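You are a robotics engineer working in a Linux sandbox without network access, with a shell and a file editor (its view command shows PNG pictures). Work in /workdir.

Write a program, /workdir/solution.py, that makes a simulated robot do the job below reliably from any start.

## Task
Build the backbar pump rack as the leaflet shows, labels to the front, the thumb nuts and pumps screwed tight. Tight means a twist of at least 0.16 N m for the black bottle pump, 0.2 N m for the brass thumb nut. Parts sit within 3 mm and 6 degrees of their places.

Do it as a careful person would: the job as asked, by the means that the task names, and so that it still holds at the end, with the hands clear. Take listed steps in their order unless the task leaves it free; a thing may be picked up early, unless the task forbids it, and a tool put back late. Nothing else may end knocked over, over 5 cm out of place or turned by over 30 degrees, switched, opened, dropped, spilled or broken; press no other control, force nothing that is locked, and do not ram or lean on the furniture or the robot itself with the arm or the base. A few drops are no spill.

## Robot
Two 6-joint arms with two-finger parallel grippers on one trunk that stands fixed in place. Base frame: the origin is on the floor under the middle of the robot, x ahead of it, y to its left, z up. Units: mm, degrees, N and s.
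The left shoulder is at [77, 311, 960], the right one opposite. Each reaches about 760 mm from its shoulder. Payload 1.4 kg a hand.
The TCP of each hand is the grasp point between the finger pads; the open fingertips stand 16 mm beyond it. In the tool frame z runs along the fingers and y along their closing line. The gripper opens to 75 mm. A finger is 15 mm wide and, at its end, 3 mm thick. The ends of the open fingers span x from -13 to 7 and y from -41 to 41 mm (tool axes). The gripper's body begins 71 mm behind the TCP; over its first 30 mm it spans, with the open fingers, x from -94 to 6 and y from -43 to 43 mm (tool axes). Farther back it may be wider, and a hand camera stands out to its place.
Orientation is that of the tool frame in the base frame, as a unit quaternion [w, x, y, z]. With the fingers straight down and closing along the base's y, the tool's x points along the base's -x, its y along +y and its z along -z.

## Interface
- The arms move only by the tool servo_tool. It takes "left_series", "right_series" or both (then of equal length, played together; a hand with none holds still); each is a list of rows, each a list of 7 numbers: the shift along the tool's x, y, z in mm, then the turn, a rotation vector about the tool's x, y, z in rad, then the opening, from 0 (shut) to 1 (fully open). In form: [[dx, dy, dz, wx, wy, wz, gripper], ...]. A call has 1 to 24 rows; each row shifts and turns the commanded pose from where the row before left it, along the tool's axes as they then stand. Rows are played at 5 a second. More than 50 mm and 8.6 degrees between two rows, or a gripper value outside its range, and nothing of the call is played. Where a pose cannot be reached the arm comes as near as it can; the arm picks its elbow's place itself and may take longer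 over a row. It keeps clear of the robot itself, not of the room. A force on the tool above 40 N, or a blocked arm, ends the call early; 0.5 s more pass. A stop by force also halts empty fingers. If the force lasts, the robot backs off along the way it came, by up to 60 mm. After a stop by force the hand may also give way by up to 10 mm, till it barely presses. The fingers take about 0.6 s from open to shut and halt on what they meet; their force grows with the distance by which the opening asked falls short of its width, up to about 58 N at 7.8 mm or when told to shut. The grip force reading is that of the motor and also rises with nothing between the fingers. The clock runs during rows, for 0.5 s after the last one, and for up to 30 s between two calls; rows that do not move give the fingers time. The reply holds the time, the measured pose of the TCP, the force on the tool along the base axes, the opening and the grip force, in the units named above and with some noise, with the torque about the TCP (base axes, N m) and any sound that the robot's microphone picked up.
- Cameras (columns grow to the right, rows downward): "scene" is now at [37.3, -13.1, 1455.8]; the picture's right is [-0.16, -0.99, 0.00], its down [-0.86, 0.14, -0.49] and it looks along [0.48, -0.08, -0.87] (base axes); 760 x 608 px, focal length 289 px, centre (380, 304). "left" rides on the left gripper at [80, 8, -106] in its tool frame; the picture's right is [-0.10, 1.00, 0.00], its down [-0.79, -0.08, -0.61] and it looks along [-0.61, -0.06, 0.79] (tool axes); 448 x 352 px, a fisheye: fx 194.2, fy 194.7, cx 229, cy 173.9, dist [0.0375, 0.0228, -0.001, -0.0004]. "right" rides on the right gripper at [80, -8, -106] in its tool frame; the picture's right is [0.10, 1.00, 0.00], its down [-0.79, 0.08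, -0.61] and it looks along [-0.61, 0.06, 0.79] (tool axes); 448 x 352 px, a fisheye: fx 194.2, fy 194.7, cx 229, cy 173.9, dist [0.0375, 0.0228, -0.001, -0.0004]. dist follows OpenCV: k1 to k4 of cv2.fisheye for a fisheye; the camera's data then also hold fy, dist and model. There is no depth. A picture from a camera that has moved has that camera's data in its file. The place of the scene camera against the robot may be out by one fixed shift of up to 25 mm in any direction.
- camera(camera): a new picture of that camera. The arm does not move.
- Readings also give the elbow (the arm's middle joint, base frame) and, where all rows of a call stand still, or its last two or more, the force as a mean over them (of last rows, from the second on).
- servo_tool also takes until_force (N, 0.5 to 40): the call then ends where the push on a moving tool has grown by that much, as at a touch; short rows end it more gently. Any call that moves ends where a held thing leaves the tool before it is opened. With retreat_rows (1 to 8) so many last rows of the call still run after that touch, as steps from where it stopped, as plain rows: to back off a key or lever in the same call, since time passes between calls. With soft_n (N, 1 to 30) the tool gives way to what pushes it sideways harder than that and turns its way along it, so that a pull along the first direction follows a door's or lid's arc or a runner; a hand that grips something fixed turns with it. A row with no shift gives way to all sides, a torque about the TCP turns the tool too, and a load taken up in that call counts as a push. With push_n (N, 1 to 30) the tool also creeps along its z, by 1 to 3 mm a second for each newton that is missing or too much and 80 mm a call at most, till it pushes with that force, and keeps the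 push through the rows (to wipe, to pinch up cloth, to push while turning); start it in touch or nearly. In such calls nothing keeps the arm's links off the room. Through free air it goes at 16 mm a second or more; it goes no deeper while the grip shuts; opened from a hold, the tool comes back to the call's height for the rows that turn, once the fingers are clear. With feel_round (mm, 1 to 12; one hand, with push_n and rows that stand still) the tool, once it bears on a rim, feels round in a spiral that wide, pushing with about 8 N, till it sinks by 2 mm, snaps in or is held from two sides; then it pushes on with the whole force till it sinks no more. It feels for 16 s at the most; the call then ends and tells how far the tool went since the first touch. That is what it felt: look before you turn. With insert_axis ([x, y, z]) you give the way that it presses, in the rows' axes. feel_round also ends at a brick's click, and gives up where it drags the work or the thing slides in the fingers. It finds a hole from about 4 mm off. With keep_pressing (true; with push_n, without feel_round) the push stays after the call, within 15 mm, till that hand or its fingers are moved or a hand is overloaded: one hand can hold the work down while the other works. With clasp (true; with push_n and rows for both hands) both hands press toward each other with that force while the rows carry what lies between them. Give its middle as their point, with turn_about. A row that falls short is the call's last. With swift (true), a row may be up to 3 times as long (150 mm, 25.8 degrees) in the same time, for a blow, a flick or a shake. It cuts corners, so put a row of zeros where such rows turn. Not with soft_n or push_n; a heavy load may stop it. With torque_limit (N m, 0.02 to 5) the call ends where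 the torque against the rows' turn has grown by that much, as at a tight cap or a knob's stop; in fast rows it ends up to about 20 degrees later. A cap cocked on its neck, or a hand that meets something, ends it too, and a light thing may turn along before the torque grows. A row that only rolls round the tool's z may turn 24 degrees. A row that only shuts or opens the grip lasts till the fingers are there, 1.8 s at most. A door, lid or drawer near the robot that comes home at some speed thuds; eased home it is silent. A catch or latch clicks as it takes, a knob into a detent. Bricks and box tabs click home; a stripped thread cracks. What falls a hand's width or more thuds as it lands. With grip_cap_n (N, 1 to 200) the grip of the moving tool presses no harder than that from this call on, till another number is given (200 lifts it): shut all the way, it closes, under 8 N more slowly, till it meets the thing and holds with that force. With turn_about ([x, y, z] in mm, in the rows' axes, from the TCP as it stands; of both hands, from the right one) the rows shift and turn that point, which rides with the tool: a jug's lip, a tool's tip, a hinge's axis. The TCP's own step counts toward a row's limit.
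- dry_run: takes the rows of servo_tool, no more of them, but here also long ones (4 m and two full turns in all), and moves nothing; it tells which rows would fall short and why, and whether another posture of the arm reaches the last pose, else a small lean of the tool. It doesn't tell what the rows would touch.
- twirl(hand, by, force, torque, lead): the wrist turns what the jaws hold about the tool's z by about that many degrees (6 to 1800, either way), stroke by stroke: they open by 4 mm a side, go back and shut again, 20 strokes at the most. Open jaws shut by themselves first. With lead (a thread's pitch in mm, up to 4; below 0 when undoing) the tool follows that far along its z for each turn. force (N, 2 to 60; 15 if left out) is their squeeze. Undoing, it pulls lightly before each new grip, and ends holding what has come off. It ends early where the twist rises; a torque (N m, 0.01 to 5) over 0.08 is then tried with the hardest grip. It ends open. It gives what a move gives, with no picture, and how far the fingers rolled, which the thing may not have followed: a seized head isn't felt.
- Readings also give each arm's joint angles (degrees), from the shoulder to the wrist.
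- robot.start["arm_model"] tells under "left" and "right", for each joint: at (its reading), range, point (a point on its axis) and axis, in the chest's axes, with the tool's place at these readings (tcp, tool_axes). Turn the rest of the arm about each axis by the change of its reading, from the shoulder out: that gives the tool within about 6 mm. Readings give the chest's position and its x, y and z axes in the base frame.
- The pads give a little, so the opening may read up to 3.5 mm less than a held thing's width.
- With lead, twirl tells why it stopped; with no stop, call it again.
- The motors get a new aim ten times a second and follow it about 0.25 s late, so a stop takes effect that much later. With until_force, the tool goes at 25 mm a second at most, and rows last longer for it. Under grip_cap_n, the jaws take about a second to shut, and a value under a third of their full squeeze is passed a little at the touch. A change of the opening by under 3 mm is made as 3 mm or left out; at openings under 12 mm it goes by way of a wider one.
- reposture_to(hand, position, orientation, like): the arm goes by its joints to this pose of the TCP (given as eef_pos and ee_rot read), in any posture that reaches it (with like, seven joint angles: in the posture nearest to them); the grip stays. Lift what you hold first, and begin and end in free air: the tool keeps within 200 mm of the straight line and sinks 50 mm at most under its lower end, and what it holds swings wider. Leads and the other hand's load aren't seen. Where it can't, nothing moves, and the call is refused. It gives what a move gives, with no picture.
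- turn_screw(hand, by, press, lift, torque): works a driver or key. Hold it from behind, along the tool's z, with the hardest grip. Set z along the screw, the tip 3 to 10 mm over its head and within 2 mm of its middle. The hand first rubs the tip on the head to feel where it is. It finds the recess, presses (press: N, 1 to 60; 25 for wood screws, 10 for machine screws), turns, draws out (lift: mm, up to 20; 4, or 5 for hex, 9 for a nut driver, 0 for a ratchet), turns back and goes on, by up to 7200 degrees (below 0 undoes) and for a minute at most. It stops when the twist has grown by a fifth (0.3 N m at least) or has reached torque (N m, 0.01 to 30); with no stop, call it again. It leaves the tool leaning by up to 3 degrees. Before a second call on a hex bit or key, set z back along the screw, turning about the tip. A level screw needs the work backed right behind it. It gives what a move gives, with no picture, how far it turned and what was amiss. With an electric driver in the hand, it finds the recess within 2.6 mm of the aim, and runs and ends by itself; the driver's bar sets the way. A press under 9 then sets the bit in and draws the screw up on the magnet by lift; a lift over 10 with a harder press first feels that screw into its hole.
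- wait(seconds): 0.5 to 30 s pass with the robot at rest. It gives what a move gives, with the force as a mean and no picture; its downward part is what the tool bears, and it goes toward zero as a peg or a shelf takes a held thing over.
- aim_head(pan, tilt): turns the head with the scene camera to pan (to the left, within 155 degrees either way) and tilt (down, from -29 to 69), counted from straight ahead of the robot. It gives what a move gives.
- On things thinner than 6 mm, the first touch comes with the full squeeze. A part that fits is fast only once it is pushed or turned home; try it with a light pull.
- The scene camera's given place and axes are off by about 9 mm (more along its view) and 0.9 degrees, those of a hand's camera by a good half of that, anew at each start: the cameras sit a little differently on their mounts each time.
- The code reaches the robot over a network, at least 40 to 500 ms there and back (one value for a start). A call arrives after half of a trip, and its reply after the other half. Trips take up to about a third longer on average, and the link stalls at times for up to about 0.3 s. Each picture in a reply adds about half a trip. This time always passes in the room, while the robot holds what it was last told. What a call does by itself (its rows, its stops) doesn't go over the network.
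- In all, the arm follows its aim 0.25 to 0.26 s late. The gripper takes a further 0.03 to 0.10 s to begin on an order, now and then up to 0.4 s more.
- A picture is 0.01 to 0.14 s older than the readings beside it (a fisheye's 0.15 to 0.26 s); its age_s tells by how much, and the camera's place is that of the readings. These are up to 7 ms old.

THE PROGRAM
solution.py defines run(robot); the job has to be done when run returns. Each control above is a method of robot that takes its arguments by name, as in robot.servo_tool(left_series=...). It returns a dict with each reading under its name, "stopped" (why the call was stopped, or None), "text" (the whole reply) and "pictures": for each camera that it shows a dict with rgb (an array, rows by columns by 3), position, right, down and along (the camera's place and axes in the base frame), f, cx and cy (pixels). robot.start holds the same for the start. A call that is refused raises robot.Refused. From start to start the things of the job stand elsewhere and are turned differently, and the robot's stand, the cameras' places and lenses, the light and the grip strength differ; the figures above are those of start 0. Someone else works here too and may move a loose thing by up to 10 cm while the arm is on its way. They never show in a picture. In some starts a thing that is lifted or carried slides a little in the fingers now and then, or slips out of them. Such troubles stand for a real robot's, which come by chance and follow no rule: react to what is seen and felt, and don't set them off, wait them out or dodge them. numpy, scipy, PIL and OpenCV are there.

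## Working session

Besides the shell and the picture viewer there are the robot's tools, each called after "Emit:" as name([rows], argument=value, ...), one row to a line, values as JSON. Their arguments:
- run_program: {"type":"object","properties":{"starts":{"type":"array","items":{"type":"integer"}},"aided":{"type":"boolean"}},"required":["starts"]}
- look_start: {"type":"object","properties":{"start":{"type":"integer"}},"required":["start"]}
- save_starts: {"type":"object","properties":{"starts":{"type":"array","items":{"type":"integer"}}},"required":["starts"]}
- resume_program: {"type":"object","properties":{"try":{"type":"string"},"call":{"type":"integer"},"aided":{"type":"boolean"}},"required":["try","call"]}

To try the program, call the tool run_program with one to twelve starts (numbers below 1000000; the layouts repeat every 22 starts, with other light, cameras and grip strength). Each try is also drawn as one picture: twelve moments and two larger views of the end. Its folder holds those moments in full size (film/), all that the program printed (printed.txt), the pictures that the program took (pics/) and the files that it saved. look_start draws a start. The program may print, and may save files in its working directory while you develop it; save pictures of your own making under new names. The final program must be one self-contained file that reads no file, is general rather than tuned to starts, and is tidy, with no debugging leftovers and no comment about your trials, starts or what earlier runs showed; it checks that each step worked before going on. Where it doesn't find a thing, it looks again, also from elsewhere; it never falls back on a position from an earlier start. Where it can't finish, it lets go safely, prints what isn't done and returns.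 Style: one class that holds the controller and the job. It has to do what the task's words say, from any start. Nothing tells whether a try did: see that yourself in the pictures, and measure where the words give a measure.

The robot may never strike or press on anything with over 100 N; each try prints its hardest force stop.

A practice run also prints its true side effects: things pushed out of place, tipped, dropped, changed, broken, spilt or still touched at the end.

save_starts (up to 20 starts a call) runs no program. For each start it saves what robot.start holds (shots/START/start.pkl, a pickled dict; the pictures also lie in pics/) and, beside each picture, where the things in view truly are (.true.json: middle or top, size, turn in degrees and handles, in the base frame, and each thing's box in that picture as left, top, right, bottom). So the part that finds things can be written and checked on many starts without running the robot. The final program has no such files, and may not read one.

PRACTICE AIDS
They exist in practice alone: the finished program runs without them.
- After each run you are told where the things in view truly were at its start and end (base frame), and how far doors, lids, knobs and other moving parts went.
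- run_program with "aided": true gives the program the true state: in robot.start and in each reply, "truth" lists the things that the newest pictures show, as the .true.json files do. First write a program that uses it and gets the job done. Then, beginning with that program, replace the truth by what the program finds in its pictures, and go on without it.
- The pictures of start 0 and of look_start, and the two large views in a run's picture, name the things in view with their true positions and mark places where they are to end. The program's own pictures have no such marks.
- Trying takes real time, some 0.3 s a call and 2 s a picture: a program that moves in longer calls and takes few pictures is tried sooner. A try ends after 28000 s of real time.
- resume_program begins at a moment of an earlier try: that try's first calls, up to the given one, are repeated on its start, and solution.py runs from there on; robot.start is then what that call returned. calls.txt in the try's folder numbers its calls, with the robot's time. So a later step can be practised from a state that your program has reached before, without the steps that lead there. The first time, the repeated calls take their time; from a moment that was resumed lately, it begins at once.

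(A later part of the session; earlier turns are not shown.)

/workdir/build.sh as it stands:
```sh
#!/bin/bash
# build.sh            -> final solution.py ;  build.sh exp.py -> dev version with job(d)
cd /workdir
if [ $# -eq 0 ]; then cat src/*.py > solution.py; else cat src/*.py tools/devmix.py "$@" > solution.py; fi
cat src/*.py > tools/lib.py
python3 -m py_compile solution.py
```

```bash
cd /workdir && cat src/72_relays.py src/75_recovery.py src/80_job.py
```

```text
    # -------------------------------------------------------------- leaving a part for a new grip

    def room_round(self, name):
        return room_field(self.others(name), (*self.area[0] - 100, 0), (*self.area[1] + 100, 200), 12)

    def free_spots(self, name):
        """Some spots on the table, well apart, with much room round them and near a shoulder."""
        low, high = self.area + [[20], [-20]]
        spots = grid(np.arange(low[0], high[0], 15), np.arange(low[1], high[1], 15), 0)
        planes = np.concatenate([part.planes() for part in self.others(name)])
        room = np.min([((spots + z * Z) @ planes[..., :3].transpose(0, 2, 1) - planes[:, None, :, 3]).max(2).min(0) for z in (4, 16, 100)], 0)
        away = np.min([np.linalg.norm(spots - apply(self.base[hand], shoulder(hand)) * [1, 1, 0], axis=1) for hand in SIDE], 0)
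        worth, chosen = np.where(room > 24, np.minimum(room, 90) - np.abs(away - 400) / 5, -np.inf), []
        while len(chosen) < 12 and np.isfinite(worth.max()):
            chosen.append(spots[worth.argmax()])
            worth[np.linalg.norm(spots - chosen[-1], axis=1) < 65] = -np.inf
        return [shift(*spot) for spot in chosen]

    def rest_poses(self, name, rests, room):
        """Poses in which a part could be left with room round it; a pump stands only in a hole of the stand."""
        how, poses = HANDLING[kind_of(name)], []
        spots = self.free_spots(name) + [self.parts["rack"].pose @ shift(PAN_X, y, BASE_TOP) for y in (-45, 0, 45)]
        holes = [self.parts["stand"].pose @ shift(x * STAND_PITCH, 0, STAND_TOP) for x in (-1, 0, 1)]
        for rest in rests:
            body = how.shape.skin[apply(rest, how.shape.skin)[:, 2] > -1]
            for spot in holes if how.tail and upright(rest) else spots:
                turned = spot @ turn(2, ROUND[::4]) @ rest
                points = apply(shift(z=12) @ turned, body)
                on_table = np.all((points[..., :2] > self.area[0] - 20) & (points[..., :2] < self.area[1] + 20), (1, 2))
                poses += list(turned[on_table & (np.minimum(room.at(points), room.at(points - 8 * Z) + 7).min(1) > 7.5)])
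        return np.reshape(poses, (-1, 4, 4))

    def rough_ease(self, poses, how, room):
        """For each pose of a part, each hand and each grip, about how well the hand gets there; -inf where it doesn't."""
        ease = np.full((len(poses), len(SIDE), len(how.grips)), -np.inf, np.float32)
        skins = apply(how.grips, np.array([gripper_shape(round(opening), 2).skin for opening in how.openings])).astype(np.float32)
        above_table = {}
        for (i, pose), (j, hand) in itertools.product(enumerate(poses), enumerate(SIDE)):
            rest = pose[2].round(3).tobytes()
            if rest not in above_table:
                above_table[rest] = np.flatnonzero(how.from_above(pose) & ((skins @ pose[2, :3]).min(1) + pose[2, 3] > 0.5))
            rows = above_table[rest]
            tools = pose @ how.grips[rows]
            worth = self.ease(hand, np.stack([tools, shift(z=15) @ tools @ shift(z=-25), shift(z=how.rise(pose)) @ tools], 1), [0])[0]
            rows, worth = rows[np.isfinite(worth)], worth[np.isfinite(worth)]
            points = apply(pose, skins[rows])
            clear = room.at(points).min(1) > -1.5
            ease[i, j, rows[clear]] = (worth + room.at(points + 7 * Z).min(1).clip(None, 8) / 2 - 4)[clear]
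        return ease

    def plan_relay(self, parts, goals, how, direct):
        """A plan that leaves one of some like parts where it is easiest to get on to a goal, and that pose.

        What each pose is worth is reckoned roughly, from the goals backward over up to three more relays.
        """
        relay, best, top = how.relay, None, direct.worth + 6 if direct else -np.inf
        for part in parts:
            room = self.room_round(part.name)
            stops = self.rest_poses(part.name, how.rests[:1] if upright(part.pose) else how.rests, room)
            ready = upright(stops) | (not how.stands)
            worth, there = np.full(len(stops), -np.inf), self.rough_ease(stops, relay, room)
            last = self.rough_ease(shift(z=how.depth) @ goals, how, room).max(0) - how.penalties + 10
            worth[ready] = (self.rough_ease(stops[ready], how, room) + last).max((1, 2))
            for _ in range(3 * bool(len(stops))):
                onward = (there + worth[:, None, None]).max(0) - relay.penalties - RELAY_COST
                worth = np.maximum(worth, (there + onward).max((1, 2)))
            here = self.rough_ease([part.pose], relay, room) - relay.penalties - [self.staleness(part.name, hand, relay.grips) for hand in SIDE]
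            total, found = worth + (there + here).max((1, 2)) / 2, 0
            for k in [k for k in np.argsort(-total)[:40] if np.isfinite(total[k])]:
                first = found < 6 and self.plan([part], stops[[k]], relay)
                if first:
                    second = ready[k] and self.plan([Part(part.name, part.shape, stops[k])], goals, how)
                    value = max(second.worth if second else -np.inf, worth[k] - RELAY_COST) + min(first.worth, 4) / 2 - 2
                    found += 1
                    if value > top:
                        best, top = (first, stops[k]), value
        self.say("relay", top, best and to_twist(best[1]))
        return best

    def put_away(self, hand):
        """Puts what the hand holds back where it stood, or else leaves it wherever that is easiest."""
        held, room = self.held[hand], self.room_round(None)
        how = copy.copy(HANDLING[kind_of(held.name)].relay)
        how.grips, how.openings, how.closing = inverse(held.pose)[None], [held.opening], np.ones(1, bool)
        poses = np.r_[[held.source], self.rest_poses(held.name, how.rests, room)]
        worth = self.rough_ease(poses, how, room)[:, list(SIDE).index(hand), 0] + 8 * upright(poses)
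        worth[0] += 6 if lean_of(held.source) < 3 else -10
        self.set_down(hand, poses[worth.argmax()])

    # -------------------------------------------------------------- finding a part again

    def search_box(self, name, views, low, high, cell):
        """Fields over a box that tell where a part's colours show and where there is room for it."""
        shape, known = SHAPES[name.rstrip(" 123")], [part for part in self.others(name) if part.shape.colour]
        fields = {s.colour: colour_field(views, s.colour, known, low, high, cell) for s in (shape, shape.trim) if s}
        room = fields["room"] = room_field(known, np.subtract(low, 12), high, 30)
        room.values = np.minimum(room.values, room.points[..., 2])
        return shape, fields

    def trace(self, name, views, last):
        """The pose round a last one at which a long, flat part has most of its edges in the views, and what share."""
        shape, blockers, spot, trials = SHAPES[name], self.blockers(name), last[:3, 3] * [1, 1, 0], []
        views = sorted((v for v in views if v.inside(v.project(spot), 30) and not hidden(spot[None], v.pose[:3, 3], v.blind)[0]),
                       key=lambda view: np.linalg.norm(view.pose[:3, 3] - spot))[:4]
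        for x, y, yaw in np.random.default_rng(0).normal(size=(200, 3)) * [45, 45, 20]:
            part = Part(name, shape, shift(x, y) @ flat_pose(*spot[:2], 12, yaw_of(last) + yaw))
            for spread, rounds in (((14, 20, 7, 4, 5, 5), 2), ((3, 4, 2, 1, 1, 1), 1)):
                (share,), (count,), _ = fit([([part], part.pose, spread)], [part], views, blockers, rounds)
            trials.append((share * np.sqrt(count), part.pose, share))
        return max(trials, key=lambda trial: trial[0])[1:]

    def sightings(self, name, views, last):
        """A few poses, far apart, at which the views suggest a part; first those round its last pose."""
        (low, high), near = self.area + [[-50], [50]], last[:2, 3]
        if name in ("keeper", "pan", "grate"):
            pose, share = self.trace(name, views, last)
            if share > 0.55:
                yield pose
        for reach in (190, 1000):
            shape, fields = self.search_box(name, views, (*np.maximum(low, near - reach), -4), (*np.minimum(high, near + reach), 165), 4)
            field = fields[shape.colour]
            for _ in range(2):
                score, pose = likely_poses(shape, fields, SIX_WAYS, 2)[0]
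                self.say("sighting", name, score, to_twist(pose))
                if score > 0.08:
                    yield pose
                field.values[room_field([Part(name, shape, pose)], field.low, field.points[-1, -1, -1] + 1, 20).values < 20] = 0.1

    def identify(self, name, views):
        """Finds how a part lies near where it is thought to be; tells whether the views bear that out."""
        part, blockers = self.parts[name], self.blockers(name)
        inner, planes = shell(part.shape)[0], np.concatenate([p.planes() for p in blockers])
        spot, size = apply(part.pose, inner.mean(0)), np.linalg.norm(part.shape.skin - inner.mean(0), axis=1).max()

        def flaws(view):
            covered = hidden(apply(part.pose, inner), view.pose[:3, 3], np.r_[planes, view.blind], own=True).mean()
            return abs(np.log(np.linalg.norm(view.pose[:3, 3] - spot) / (1.5 * size + 70))) + 2 * covered

        views = sorted((view for view in views if view.inside(view.project(spot))), key=flaws)[:9]
        shape, fields = self.search_box(name, views, np.maximum(spot - size - 20, (-1e3, -1e3, -2)), spot + size + 20, 2 + (size > 60))
        swing, pivot = 140 / np.hypot(*np.ptp(shape.skin, axis=0)[[[1, 0, 0], [2, 2, 1]]]), shift(*shape.bounds[0].mean(0))

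        def trial(pose):
            pieces = [Part(name, s, pose) for s in (shape, shape.trim) if s]
            for spread in (2.5, 1):
                loose = (pieces, pieces[0].pose @ shift(*inner.mean(0)), spread * np.r_[1, 1, 1, swing])
                share, count, _ = fit([loose], pieces, views[:5], blockers, 2)
            share, score = share @ count / max(count.sum(), 10), contrast(shape, fields, pieces[0].pose[None])[0]
            above_table = ramp(apply(pieces[0].pose, shape.skin)[:, 2].min(), -12, -4)
            return above_table * share * np.sqrt(count.sum() * (max(score, 0) + 0.1)), share, score, pieces[0].pose

        def ranked(poses):
            return sorted(map(trial, poses), key=lambda found: -found[0])

        self.first = trials = ranked([part.pose] + [pose for _, pose in likely_poses(shape, fields, SIX_WAYS, 3)[:12]])
        alike = pivot @ turn(0, np.array([0, 180]))[:, None] @ turn(2, np.array([0, 90])) @ inverse(pivot)
        self.trials = trials = ranked(pose for found in trials[:3] for pose in found[3] @ alike.reshape(-1, 4, 4))
        _, share, score, pose = trials[0]
        self.say("identified", name, share, score, to_twist(pose))
        if share > 0.6 or share > 0.33 + size / 1500 and score > 0.1:
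            part.pose = pose
            self.orient(part, views)
            return True
        return False

    def orient(self, part, views):
        """Settles what an outline leaves open: which way a nozzle or a print faces, and whether the part lies flat."""
        how = HANDLING[kind_of(part.name)]
        if how.tail:
            self.find_turn(part, views[:5], np.arange(0, 360, 22.5))
        self.find_print(part, views)
        rest = max(np.r_[how.rests, SIX_WAYS], key=lambda rest: rest[2, :3] @ part.pose[2, :3])
        middle, tip = shift(*apply(part.pose, shell(part.shape)[0].mean(0))), np.cross(part.pose[:3, :3] @ rest[2, :3], Z)
        if np.linalg.norm(tip) * np.ptp(part.shape.skin, axis=0).max() < 2.5:
            part.pose = middle @ from_twist(np.r_[0, 0, 0, np.degrees(tip)]) @ inverse(middle) @ part.pose
        part.pose = shift(z=-min(apply(part.pose, part.shape.skin)[:, 2].min(), 0)) @ part.pose

    def inspect(self, name, views):
        """Takes close views of where a part is thought to be, and identifies it in these and some others."""
        part, close = self.parts[name], []
        spot = apply(part.pose, shell(part.shape)[0].mean(0))
        for hand in sorted(SIDE, key=lambda hand: np.linalg.norm(apply(self.base[hand], shoulder(hand)) - spot)):
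            toward = spot - apply(self.base[hand], shoulder(hand))
            pose = shift(*spot[:2], max(spot[2], 25) + 15) @ pointing(np.degrees(np.arctan2(toward[1], toward[0])), 35)
            self.use(hand)
            self.opening[hand] = OPEN
            for station in self.viewpoints(hand, name, pose):
                with contextlib.suppress(Trouble):
                    close.append(self.look_from(hand, station))
            if len(close) > 2:
                break
        views += close
        return self.identify(name, views)

    def search(self, name, views):
        """Looks for a lost part, however it may lie, where it was last known and wherever its colours show."""
        shape, last = SHAPES[name.rstrip(" 123")], self.lost[name]
        stood = [part.pose for part in [self.parts.pop(name, None)] if part]
        for pose in itertools.chain(stood, self.sightings(name, views, last)):
            self.parts[name] = Part(name, shape, pose)
            if self.inspect(name, views):
                del self.lost[name]
                self.wanted = None if self.wanted == name else self.wanted
                return
            del self.parts[name]

    # -------------------------------------------------------------- the job

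    def fetch(self, names, host, seats):
        """Picks one of some like parts up by a grip that suits a seat, if need be after leaving it elsewhere for a new grip."""
        how, goals = HANDLING[kind_of(names[0])], self.parts[host].pose @ seats
        for relays in range(6):
            parts = [self.parts[name] for name in names if name in self.parts]
            if not parts:
                raise Trouble(f"the {names[0]} is not in sight")
            parts = [part for part in parts if lean_of(part.pose) > 8] or parts
            plan = self.plan([part for part in parts if upright(part.pose) or not how.stands], goals, how)
            poor = plan is None or plan.worth < (-3 if how.stands else -12) - 3 * relays
            relay = poor and self.plan_relay(parts, goals, how, plan)
            if not relay:
                break
            first, spot = relay
            names, fallen = [first.name], not upright(self.parts[first.name].pose)
            self.take(first)
            self.set_down(first.hand, spot)
            if fallen and not self.inspect(first.name, []):
                raise Trouble(f"the {first.name} is not where it was left")
        if relay or plan is None:
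            raise Trouble(f"no grip takes the {names[0]} to its place")
        self.take(plan)
        self.held[plan.hand].host, self.held[plan.hand].seat = host, seats[plan.goal]
        return plan.hand

    def place(self, hand, seat):
        """Sets the held part in its place and lets go of it."""
        part = self.held[hand]
        self.put(hand)
        self.release(hand)
        part.seat, part.to_go = seat, max(360 * part.how.turns - FIRST_TWIST, 0)
        self.built.append(part.name)
        self.withdraw(hand)
        if not part.how.torque:
            part.pose = self.place_of(part)
            if not self.seated(part.name, [self.sight(hand, part.host)]):
                raise Trouble(f"the {part.name} doesn't sit in its place")

    def build(self, names, host, seats):
        """One step of the leaflet. After a trouble it goes on with a part that is still held well, or else looks the table over."""
        names, how = [name for name in names if name not in self.built], HANDLING[kind_of(names[0])]
        for attempt in range(10):
            try:
                hand = next((h for h in SIDE if attempt % 2 and self.holds(h) and self.held[h].seat is not None and not self.has_slid(h)), None)
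                if hand:
                    self.lift_clear(hand)
                elif attempt:
                    self.recover(names, attempt)
                if not any(name in self.built for name in names):
                    self.place(hand or self.fetch(names, host, seats), seats[0])
                if how.torque:
                    self.screw(self.built[-1])
                return
            except Trouble as trouble:
                self.say("TROUBLE", trouble)
                self.mark(f"trouble {len(self.built)} {attempt}")
                last = trouble
        raise last

    def free_hand(self, hand):
        """Puts away what the hand still holds, and parks it."""
        held = self.held[hand]
        if self.holds(hand):
            self.lift_clear(hand)
            self.put_away(hand)
        elif np.abs(self.joints(hand) - PARKED).max() > 6:
            if held:
                self.lost[held.name], self.held[hand] = self.carried(hand), None
            if self.opening[hand] == 0:
                self.drive(hand, [self.joints(hand)] * 2, False, openings=[0, min(self.gap(hand) + 14, OPEN)])
            if clearance(self.riding(hand), [self.tool(hand)], self.obstacles(hand))[0] < 12:
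                with contextlib.suppress(Trouble):
                    self.withdraw(hand)
        self.opening[hand] = self.gap(hand)
        self.park(hand)

    def find_again(self, names, views):
        """Looks for a part that has been moved but still stands; the other parts named have gone with it."""
        part, riders = self.parts[names[0]], [self.parts.pop(name) for name in names[1:]]
        for height, reach in itertools.product((part.pose[2, 3], 0), (140, 260)):
            with contextlib.suppress(Trouble):
                self.find(part.name, views, height, part.pose[:2, 3], (reach, reach), least=0.06)
                break
        for rider in riders:
            rider.pose, self.parts[rider.name] = self.parts[part.name].pose @ inverse(part.pose) @ rider.pose, rider
        return self.parts[part.name] is not part

    def recover(self, names, attempt):
        """Frees the hands and finds everything anew; the named parts are those of the step that is under way."""
        for hand in SIDE:
            self.free_hand(hand)
        views = [view for hand in SIDE for view in self.take_tour(hand, 8 * (attempt % 3 - 1))]
        if not self.match(self.built, views, (3, 3, 1, 0.1, 0.1, 1), (12, 12, 1, 0.1, 0.1, 5), least=0.45):
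            self.find_again(self.built, views)
        self.match(["holder"], views, (2, 2, 0.5, 0, 0, 1.5), (15, 15, 0.5, 0, 0, 8))
        for name in names:
            if name in self.built and not self.parts[name].how.torque and not self.seated(name, views):
                self.built.remove(name)
        for name in [n for n in self.parts if n not in self.built and any(kind in n for kind in HANDLING)]:
            if not (self.match([name], views, (2, 2, 1, 0.2, 0.2, 2)) or not self.lost and self.find_again([name], views)):
                self.lost[name] = self.parts[name].pose
        for name in sorted(self.lost, key=lambda name: list(HANDLING).index(kind_of(name))):
            self.search(name, views)
        if self.wanted in self.parts and self.wanted not in self.built:
            self.inspect(self.wanted, views)

    def run(self):
        steps, trouble = assembly_steps(), None
        try:
            self.survey()
            while steps:
                self.build(*steps[0])
                del steps[0]
        except Trouble as error:
            trouble = error
        for hand, _ in itertools.product(SIDE if self.parts else (), range(2)):
            with contextlib.suppress(Trouble):
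                self.free_hand(hand)
        if trouble:
            print(f"Stopped: {trouble}. Not done: {', '.join(names[0].rstrip(' 1') for names, _, _ in steps)}.")
        else:
            print("The rack is built.")


def run(robot):
    RackBuilder(robot).run()
```

```bash
cd /workdir && cat src/45_grips.py src/42_fallen.py
```

```text
# ------------------------------------------------------------------ how parts are handled

PAD = np.array([0, 0, 8.0])  # the middle of the fingers' pads; a tilted finger ends about 10 lower
TILTS, ALL_TILTS, ROUND = np.r_[-25, np.arange(15, 86, 5.0)], np.arange(-180, 180, 10.0), np.arange(-180, 180, 7.5)


# A point of a part for the middle of the pads, the azimuths of the tool, the part's width there, how much
# wider the fingers open, a penalty, by how much the whole hand leans about the part's y, and how far the
# pads go past the point.
Hold = collections.namedtuple("Hold", "point azimuths width play penalty lean past", defaults=(0, 0, 0))


class Handling:
    """The grips for a kind of part, and the heights by which it is taken and put.

    lift takes the part clear of where it lies, depth is the way from the mouth of its place to its seat, and
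    slack its room in that mouth. over is the height of what else it passes above the mouth, tail how far it
    reaches below its origin, fall how far above its seat it may be let go, and aside how far it has to be
    drawn back for the camera to see past it. short is by how much it is aimed short of its place, and
    slide how far it may slide in the fingers. A part with a thread has a torque, a pitch and so many turns.
    relay is the handling by which it is left somewhere for a new grip, upright or in one of its other rests.
    twins are the turns that leave its outline as it is.
    """

    def __init__(self, shape, holds, lift, depth, slack, force, tilt=42, stands=True, over=0.0, tail=0.0,
                 fall=4.0, aside=0.0, short=0.4, slide=7.0, torque=None, pitch=0, turns=0, relay_holds=(), rests=(), twins=()):
        self.shape, self.lift, self.depth, self.slack, self.force, self.stands = SHAPES[shape], lift, depth, slack, force, stands
        self.over, self.tail, self.fall, self.aside, self.short, self.slide = over, tail, fall, aside, short, slide
        self.torque, self.pitch, self.turns = torque, pitch, turns
        self.rests, self.twins = np.array([np.eye(4), *rests]), np.array([np.eye(4), *twins])
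        relay = self.relay = copy.copy(self)
        relay.depth, relay.over, relay.slack, relay.fall, relay.torque = 0, 0, 2, 7, None
        self.set_grips(holds, TILTS, ((TILTS - tilt) / 17) ** 2)
        relay.set_grips([hold._replace(azimuths=[a for a in hold.azimuths if a % 15 == 0]) for hold in (*holds, *relay_holds)],
                        ALL_TILTS, np.minimum(((ALL_TILTS - tilt) / 17) ** 2, 4))

    def set_grips(self, holds, tilts, costs):
        rows = np.array([(*hold.point, azimuth, tilt, cost, *hold[2:])
                         for hold in holds for azimuth in hold.azimuths for tilt, cost in zip(tilts, costs)])
        x, y, z, azimuths, tilts, costs, self.widths, plays, penalties, leans, past = rows.T
        self.grips = shift(x, y, z) @ turn(1, leans) @ turn(2, azimuths) @ shift(past) @ pointing(0, tilts) @ shift(*-PAD)
        self.openings, self.penalties = self.widths + plays, penalties + costs

    def closing(self):
        """For each grip, whether the gripper keeps clear of the part till it closes."""
        def gap(grip, opening):
            gripper = Part("gripper", gripper_shape(round(opening)), np.eye(4))
            return clearance([gripper], [grip], [Part("load", self.shape, np.eye(4))], floor=False)[0]

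        return np.array([gap(grip, width + 4) > 0.5 and gap(grip, opening) > 0.5
                         for grip, width, opening in zip(self.grips, self.widths, self.openings)])

    def from_above(self, pose):
        """For each grip, whether it can close on the part at a pose, from above and with a fairly level closing line."""
        back, across, along = (pose[2, :3] @ self.grips[:, :3, :3]).T
        return self.closing & (back < 0.75) & (np.abs(across) < 0.85) & (along < 0)

    def rise(self, pose):
        """How far up the part has to go from a pose to be free."""
        return self.lift + self.tail * upright(pose)


def lying(height, middle, rolls):
    """Rests with a part's axis level at a height, rolled about it."""
    return shift(z=height) @ turn(1, 90) @ turn(2, np.array(rolls, float)) @ shift(z=-middle)


def flipped(height, *axes):
    return [shift(z=height / 2) @ turn(axis, 180) @ shift(z=-height / 2) for axis in axes]


ALONG, SQUARE = (-90, 90), (-180, -90, 0, 90)
HANDLING = {
    "bottle": Handling("green bottle", [Hold((0, 0, 112), ROUND, 23, 22, past=4), Hold((0, 0, 112), ROUND, 23, 9, 6, past=4)],
                       30, BLOCK_TOP - BASE_TOP, 1.5, 45, fall=8, rests=lying(23.2, 58, SQUARE), twins=[turn(2, 90)],
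                       relay_holds=[Hold((0, 0, z), SQUARE, 46.4, play, abs(z - 55) / 8 - play / 3 - past / 3, past=past)
                                    for z in (20, 40, 60, 80) for play, past in ((9, 2), (18, 2), (9, -13))]
                       + [Hold((0, 0, 112), ROUND, 23, 9, 10, past=-3)]),
    "keeper": Handling("keeper", [Hold((0, y, z - abs(lean) / 7), ALONG, 40, 12, abs(y) / 25 + abs(lean) / 10 + 3 * (z - 7.2), lean)
                                  for y in (-108, -36, 0, 36, 108) for lean in (-15, -8, 0, 8, 15) for z in (7.2, 11)[:1 + (lean == 0)]],
                       25, STUD_TOP - POST_TOP, 1.1, 50, tilt=35, stands=False,
                       over=BASE_TOP + NECK_TOP - STUD_TOP, fall=7, aside=65, twins=flipped(PLATE, 1)),
    "nut": Handling("nut", [Hold((0, 0, 12.5), ROUND, 25.5, 16)], 25, STUD_TOP - POST_TOP - PLATE, 1.0, 50, stands=False,
                    short=1.1, slide=3.5, torque=0.32, pitch=1, turns=6.3, rests=[*flipped(13, 1), *lying(12.7, 9, ROUND[::4])],
                    relay_holds=[Hold((0, 0, z), ROUND, 25.5, play, 5 - play / 3) for z in (1.9, 9) for play in (7, 14)]),
    "pump": Handling("pump", [Hold((0, 0, 13.2), ROUND, 32, 16)], 12, NECK_TOP - COLLAR_SEAT, 1.2, 45, stands=False, tail=TUBE,
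                     short=0.7, torque=0.27, pitch=3, turns=3, rests=lying(16, -10, (-120, 120)),
                     relay_holds=[Hold((0, 0, 13.2), ROUND, 32, 7, 4), Hold((0, 0, 38), ROUND, 22.6, 12, 4)]
                     + [Hold((0, 0, z), ROUND, 4.6, 14, 4) for z in (-40, -80)]),
    "pan": Handling("pan", [Hold((0, side * 98.5, 14.7), (0, 180), 2.5, 9, 3) for side in (-1, 1)]
                    + [Hold((side * 23.2, y, 14.7), ALONG, 2.5, 9, abs(y) / 40) for side in (-1, 1) for y in (-60, -30, 0, 30, 60)]
                    + [Hold((0, y, 14.7), ALONG, 49, 9, abs(y) / 40 - 2) for y in (-70, -40, 0, 40, 70)], 25, 9, 1.7, 40,
                    fall=3, twins=flipped(15.6, 1)),
    "grate": Handling("grate", [Hold((0, 0, 22.5), ROUND, 12.4, 16)], 25, 13.6, 1.7, 40),
    "tag": Handling("green tag", [Hold((0, 0, 27), (0, 180), 50, 12), Hold((0, 0, 27), ALONG, 5, 12, 5),
                                  Hold((0, 0, 27), (0, 180), 50, 12, 6, past=-7.6)],
                    25, RAIL_TOP - BASE_TOP, 0.8, 25, stands=False, rests=lying(2.3, 18, (0, 180)), twins=flipped(36, 0),
                    relay_holds=[Hold((x, 0, z), (0, 180), 50, 12, 1) for x in (-8.7, 0, 8.7) for z in (12, 24)]
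                    + [Hold((x, y, 18), ALONG, 36, 12, 2, 90) for x in (-8.7, 8.7) for y in (-12, 12)]),
}


def kind_of(name):
    return next(kind for kind in HANDLING if kind in name)


FIRST_TWIST = 45.0  # by which a thread is started
RELAY_COST = 6.0  # what one more change of grip takes from a plan's worth
STEP = 7.5  # between the grips round a part
RAISED = shift(z=8)  # open fingers go round a part this much higher, over its neighbours
JITTER = (0.25, 0.25, 0.25, 0.05, 0.05, 0.05)  # how far one picture's camera may be from where it is reckoned
PLAY = (0.3, 0.3, 0.1, 0.05, 0.05, 0.15)  # how far a part may have shifted in the rack since the last picture
Plan = collections.namedtuple("Plan", "name hand grip width opening goal worth")


def copy_of(part):
    return Part(part.name, part.shape, part.pose)


def landing_spots(how):
    """Where to try a part, ahead of and beside the middle of its place, the likeliest first.

    The camera judges distance worst, and a part that is pressed on a rim slides ahead by itself.
    """
    spots = grid(1.3 * np.arange(-3, 4), 1.0 * np.arange(-2, 3)) * max(how.slack, 1)
    spots = spots[np.argsort(np.linalg.norm(spots / [1.7, 1], axis=1) + 0.01 * spots[:, 0])]
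    return np.r_[spots[:1], spots[:5], spots[:19]] - [how.short, 0]


def nozzle_zone(tool):
    """The angles from straight ahead between which a pump's nozzle is in the way of a closing finger."""
    return 1.37 * (180 - lean_of(tool)) - 14, 150


def first_grip(tools, pump):
    """The first of some tool poses, but for the last, at which the fingers close clear of a pump's nozzle."""
    ahead, (low, high) = (inverse(pump) @ tools[:-1])[:, :3, 2], nozzle_zone(tools[0])
    angle = np.abs(np.degrees(np.arctan2(ahead[:, 1], -ahead[:, 0])))
    return np.minimum(angle - low, high - angle).clip(0).argmin()


def assembly_steps():
    """For each step of the leaflet: the like parts that will do, the part that takes one, and its seats on that."""
    row, any_way = list(zip(COLOURS, (PITCH, 0, -PITCH))), turn(2, np.arange(0, 360, 30))
    rolled = np.concatenate([shift(POCKET_X, 0, POST_TOP + roll / 4) @ turn(1, -roll) @ EITHER_WAY for roll in (0, 6)])
    return [*(([f"{colour} bottle"], "rack", shift(POCKET_X, y, BASE_TOP) @ EITHER_WAY) for colour, y in row),
            (["keeper"], "rack", rolled),
            *((["nut 1", "nut 2"], "rack", shift(POCKET_X, y, POST_TOP + PLATE) @ any_way) for y in (POST_Y, -POST_Y)),
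            *((["pump 1", "pump 2", "pump 3"], f"{COLOURS[i]} bottle", shift(z=COLLAR_SEAT)[None]) for i in (2, 1, 0)),
            (["pan"], "rack", shift(PAN_X, 0, BASE_TOP) @ EITHER_WAY),
            (["grate"], "pan", shift(z=2) @ EITHER_WAY),
            *(([f"{colour} tag"], "rack", shift(SLOT_X, y, BASE_TOP) @ EITHER_WAY) for colour, y in row)]



# ------------------------------------------------------------------ finding parts that lie anyhow

class Field:
    """Values in the cells of a box."""

    def __init__(self, low, high, cell, value=0.0):
        self.low, self.cell = np.asarray(low, float), cell
        self.points = np.stack(np.meshgrid(*map(np.arange, low, high, [cell] * 3), indexing="ij"), -1).astype(np.float32)
        self.values = np.full(self.points.shape[:3], value, np.float32)

    def index(self, points):
        return np.rint((points - self.low) / self.cell).astype(int).clip(0, np.subtract(self.values.shape, 1))

    def at(self, points):
        return self.values[tuple(np.moveaxis(self.index(points), -1, 0))]


def room_field(parts, low, high, enough):
    """How far each cell of a box is from the parts, up to what is enough."""
    field = Field(low, high, 4, enough)
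    for part in parts:
        for wire, planes in zip(part.shape.wires, part.planes()):
            corners = apply(part.pose, wire)
            box = tuple(map(slice, field.index(corners.min(0) - enough), field.index(corners.max(0) + enough) + 1))
            field.values[box] = np.minimum(field.values[box], (field.points[box] @ planes[:, :3].T - planes[:, 3]).max(-1))
    return field


def depth_map(view, planes):
    """How far each pixel's ray goes before it meets a solid."""
    height, width = view.rgb.shape[:2]
    pixels = np.stack(np.meshgrid(np.arange(2, width, 4), np.arange(2, height, 4)), -1)
    rays, depth = view.bearings(pixels) @ view.pose[:3, :3].T, np.full(pixels.shape[:2], 2000.0)
    for solid in planes:
        rate = rays @ solid[:, :3].T + 1e-9
        meet = (solid[:, 3] - solid[:, :3] @ view.pose[:3, 3]) / rate
        enter, leave = np.where(rate < 0, meet, 0).max(-1), np.where(rate > 0, meet, 2000).min(-1)
        depth = np.where(enter < leave, np.minimum(depth, enter), depth)
    return cv2.resize(depth.astype(np.float32), (width, height), interpolation=cv2.INTER_NEAREST)


def colour_mask(rgb, colour):
    """The likeness of pixels to a colour; on bottles and tags the print counts as that colour."""
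    like = likeness(rgb, colour).astype(np.float32)
    if colour in COLOURS:
        within = np.zeros_like(like)
        for outline in cv2.findContours((like > 0.5).astype(np.uint8), cv2.RETR_EXTERNAL, cv2.CHAIN_APPROX_SIMPLE)[0]:
            cv2.fillConvexPoly(within, cv2.convexHull(outline), 1)
        like = np.maximum(like, within * cv2.dilate(likeness(rgb, "white").astype(np.float32), np.ones((3, 3))))
    return like


def colour_field(views, colour, known, low, high, cell):
    """How well each cell of a box goes with a colour, in those views in which known parts don't hide or mimic it."""
    field, planes = Field(low, high, cell), np.concatenate([part.planes() for part in known])
    alike = [part for part in known if part.shape.colour == colour or {colour, part.shape.colour} == {"grey", "white"}]
    points, total, weights = field.points.reshape(len(field.points), -1, 3), 0.2, 0.6
    for view in views:
        pixels, distance = view.project(points).astype(np.float32), np.linalg.norm(points - view.pose[:3, 3], axis=-1)
        sight = cv2.remap(view.open_sight(alike) * depth_map(view, planes), pixels, None, cv2.INTER_NEAREST)
        seen = (distance < sight) & (points[..., 2] > 0)
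        total, weights = total + seen * cv2.remap(colour_mask(view.rgb, colour), pixels, None, cv2.INTER_LINEAR), weights + seen
    field.values[:] = (total / weights).reshape(field.values.shape) ** 2
    return field


@functools.cache
def shell(shape):
    """Points within a shape, but not in its trim, and points in a layer round it."""
    own = shape.bounds[:, 1, 2] > (1 if shape.trim else -np.inf)
    solids, low, high = shape.solids[own], shape.bounds[own, 0].min(0), shape.bounds[own, 1].max(0)
    points = np.random.default_rng(0).uniform(low - 10, high + 10, (8000, 3))
    outside = (points @ solids[..., :3].transpose(0, 2, 1) - solids[:, None, :, 3]).max(2).min(0)
    beyond = np.any((points < low) | (points > high), 1) | (shape is not SHAPES["pan"])
    return points[outside < 0][:100], points[beyond & (outside > 3) & (outside < 10)][:140]


def contrast(shape, fields, poses):
    """How much more of its colours there is within a shape than round it, at each pose; it can't float or sink in."""
    def layer(shape):
        inner, outer = (fields[shape.colour].at(apply(poses, points)).mean(-1) for points in shell(shape))
        return inner - outer

    gap = fields["room"].at(apply(poses, shell(shape)[0])).min(-1)
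    return layer(shape) + (0.6 * layer(shape.trim) if shape.trim else 0) - 0.02 * (np.abs(gap - 2) - 5).clip(0)


def random_turns(random, count, spread):
    turns = np.tile(np.eye(4), (count, 1, 1))
    turns[:, :3, :3] = Rotation.from_rotvec(random.normal(size=(count, 3)) * spread, degrees=True).as_matrix()
    return turns


def likely_poses(shape, fields, rests, each):
    """So many poses for each way of resting, or of leaning near it, at which a shape stands out by its colours."""
    random, field, inner = np.random.default_rng(0), fields[shape.colour], shell(shape)[0]
    odds = (field.values - ndimage.uniform_filter(field.values, int(80 / field.cell))).clip(0).ravel().astype(float) ** 4 + 1e-12
    size, found = np.ptp(shape.skin, axis=0).max(), []
    for rest in rests:
        poses = turn(2, random.uniform(0, 360, 8000)) @ random_turns(random, 8000, 12) @ rest
        anchors = field.points.reshape(-1, 3)[random.choice(len(odds), 8000, p=odds / odds.sum())]
        poses[:, :3, 3] += anchors - np.einsum("nij,nj->ni", poses[:, :3], np.c_[random.choice(inner, 8000), np.ones(8000)])
        for pose in poses[np.argsort(-contrast(shape, fields, poses))[:each]]:
            for scale in np.geomspace(1, 0.15, 10):
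                middle = shift(*apply(pose, inner.mean(0)))
                moves = shift(*random.normal(size=(3, 200)) * 5 * scale) @ random_turns(random, 200, (5 + 400 / size) * scale)
                trials = np.r_[[pose], middle @ moves @ inverse(middle) @ pose]
                scores = contrast(shape, fields, trials)
                pose = trials[scores.argmax()]
            found.append((scores.max(), pose))
    return sorted(found, key=lambda pair: -pair[0])


def print_shown(part, views, blockers):
    """Above 0 where the views show a part's print where it should be, below 0 where they don't, and 0 if they can't tell."""
    if not part.shape.printed:
        return 0.0
    *patches, least = part.shape.printed
    planes, paleness, weights = np.concatenate([p.planes() for p in blockers]), [least], [1e-12]
    for view, face in itertools.product(views, part.pose @ EITHER_WAY):
        printed, plain = (apply(face, points) for points in patches)
        if unit(view.pose[:3, 3] - printed.mean(0)) @ face[:3, 0] < -0.3:
            covers = np.r_[planes, view.blind]
            shown = [view.project(p[~hidden(p, view.pose[:3, 3], covers, own=True) & view.inside(view.project(p))]) for p in (printed, plain)]
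            if min(map(len, shown)) > len(printed) / 2:
                levels = [np.log(view.rgb[tuple(np.rint(pixels).astype(int).T[::-1])].min(1) + 10.0).mean() for pixels in shown]
                paleness.append(levels[0] - levels[1])
                weights.append(np.linalg.norm(view.pose[:3, 3] - printed.mean(0)) ** -3)
    return np.average(np.subtract(paleness, least), weights=weights)


EITHER_WAY = turn(2, np.array([0, 180]))
SIX_WAYS = np.r_[turn(1, np.array([0, 90, 180, 270])), turn(0, np.array([90, 270]))]
```

```bash
cd /workdir && ./build.sh tools/drop2.py && wc -l solution.py && ls runs | tail -5
```

```text
2532 solution.py
037_start5
037_start6
037_start7
037_start8
037_start9
```

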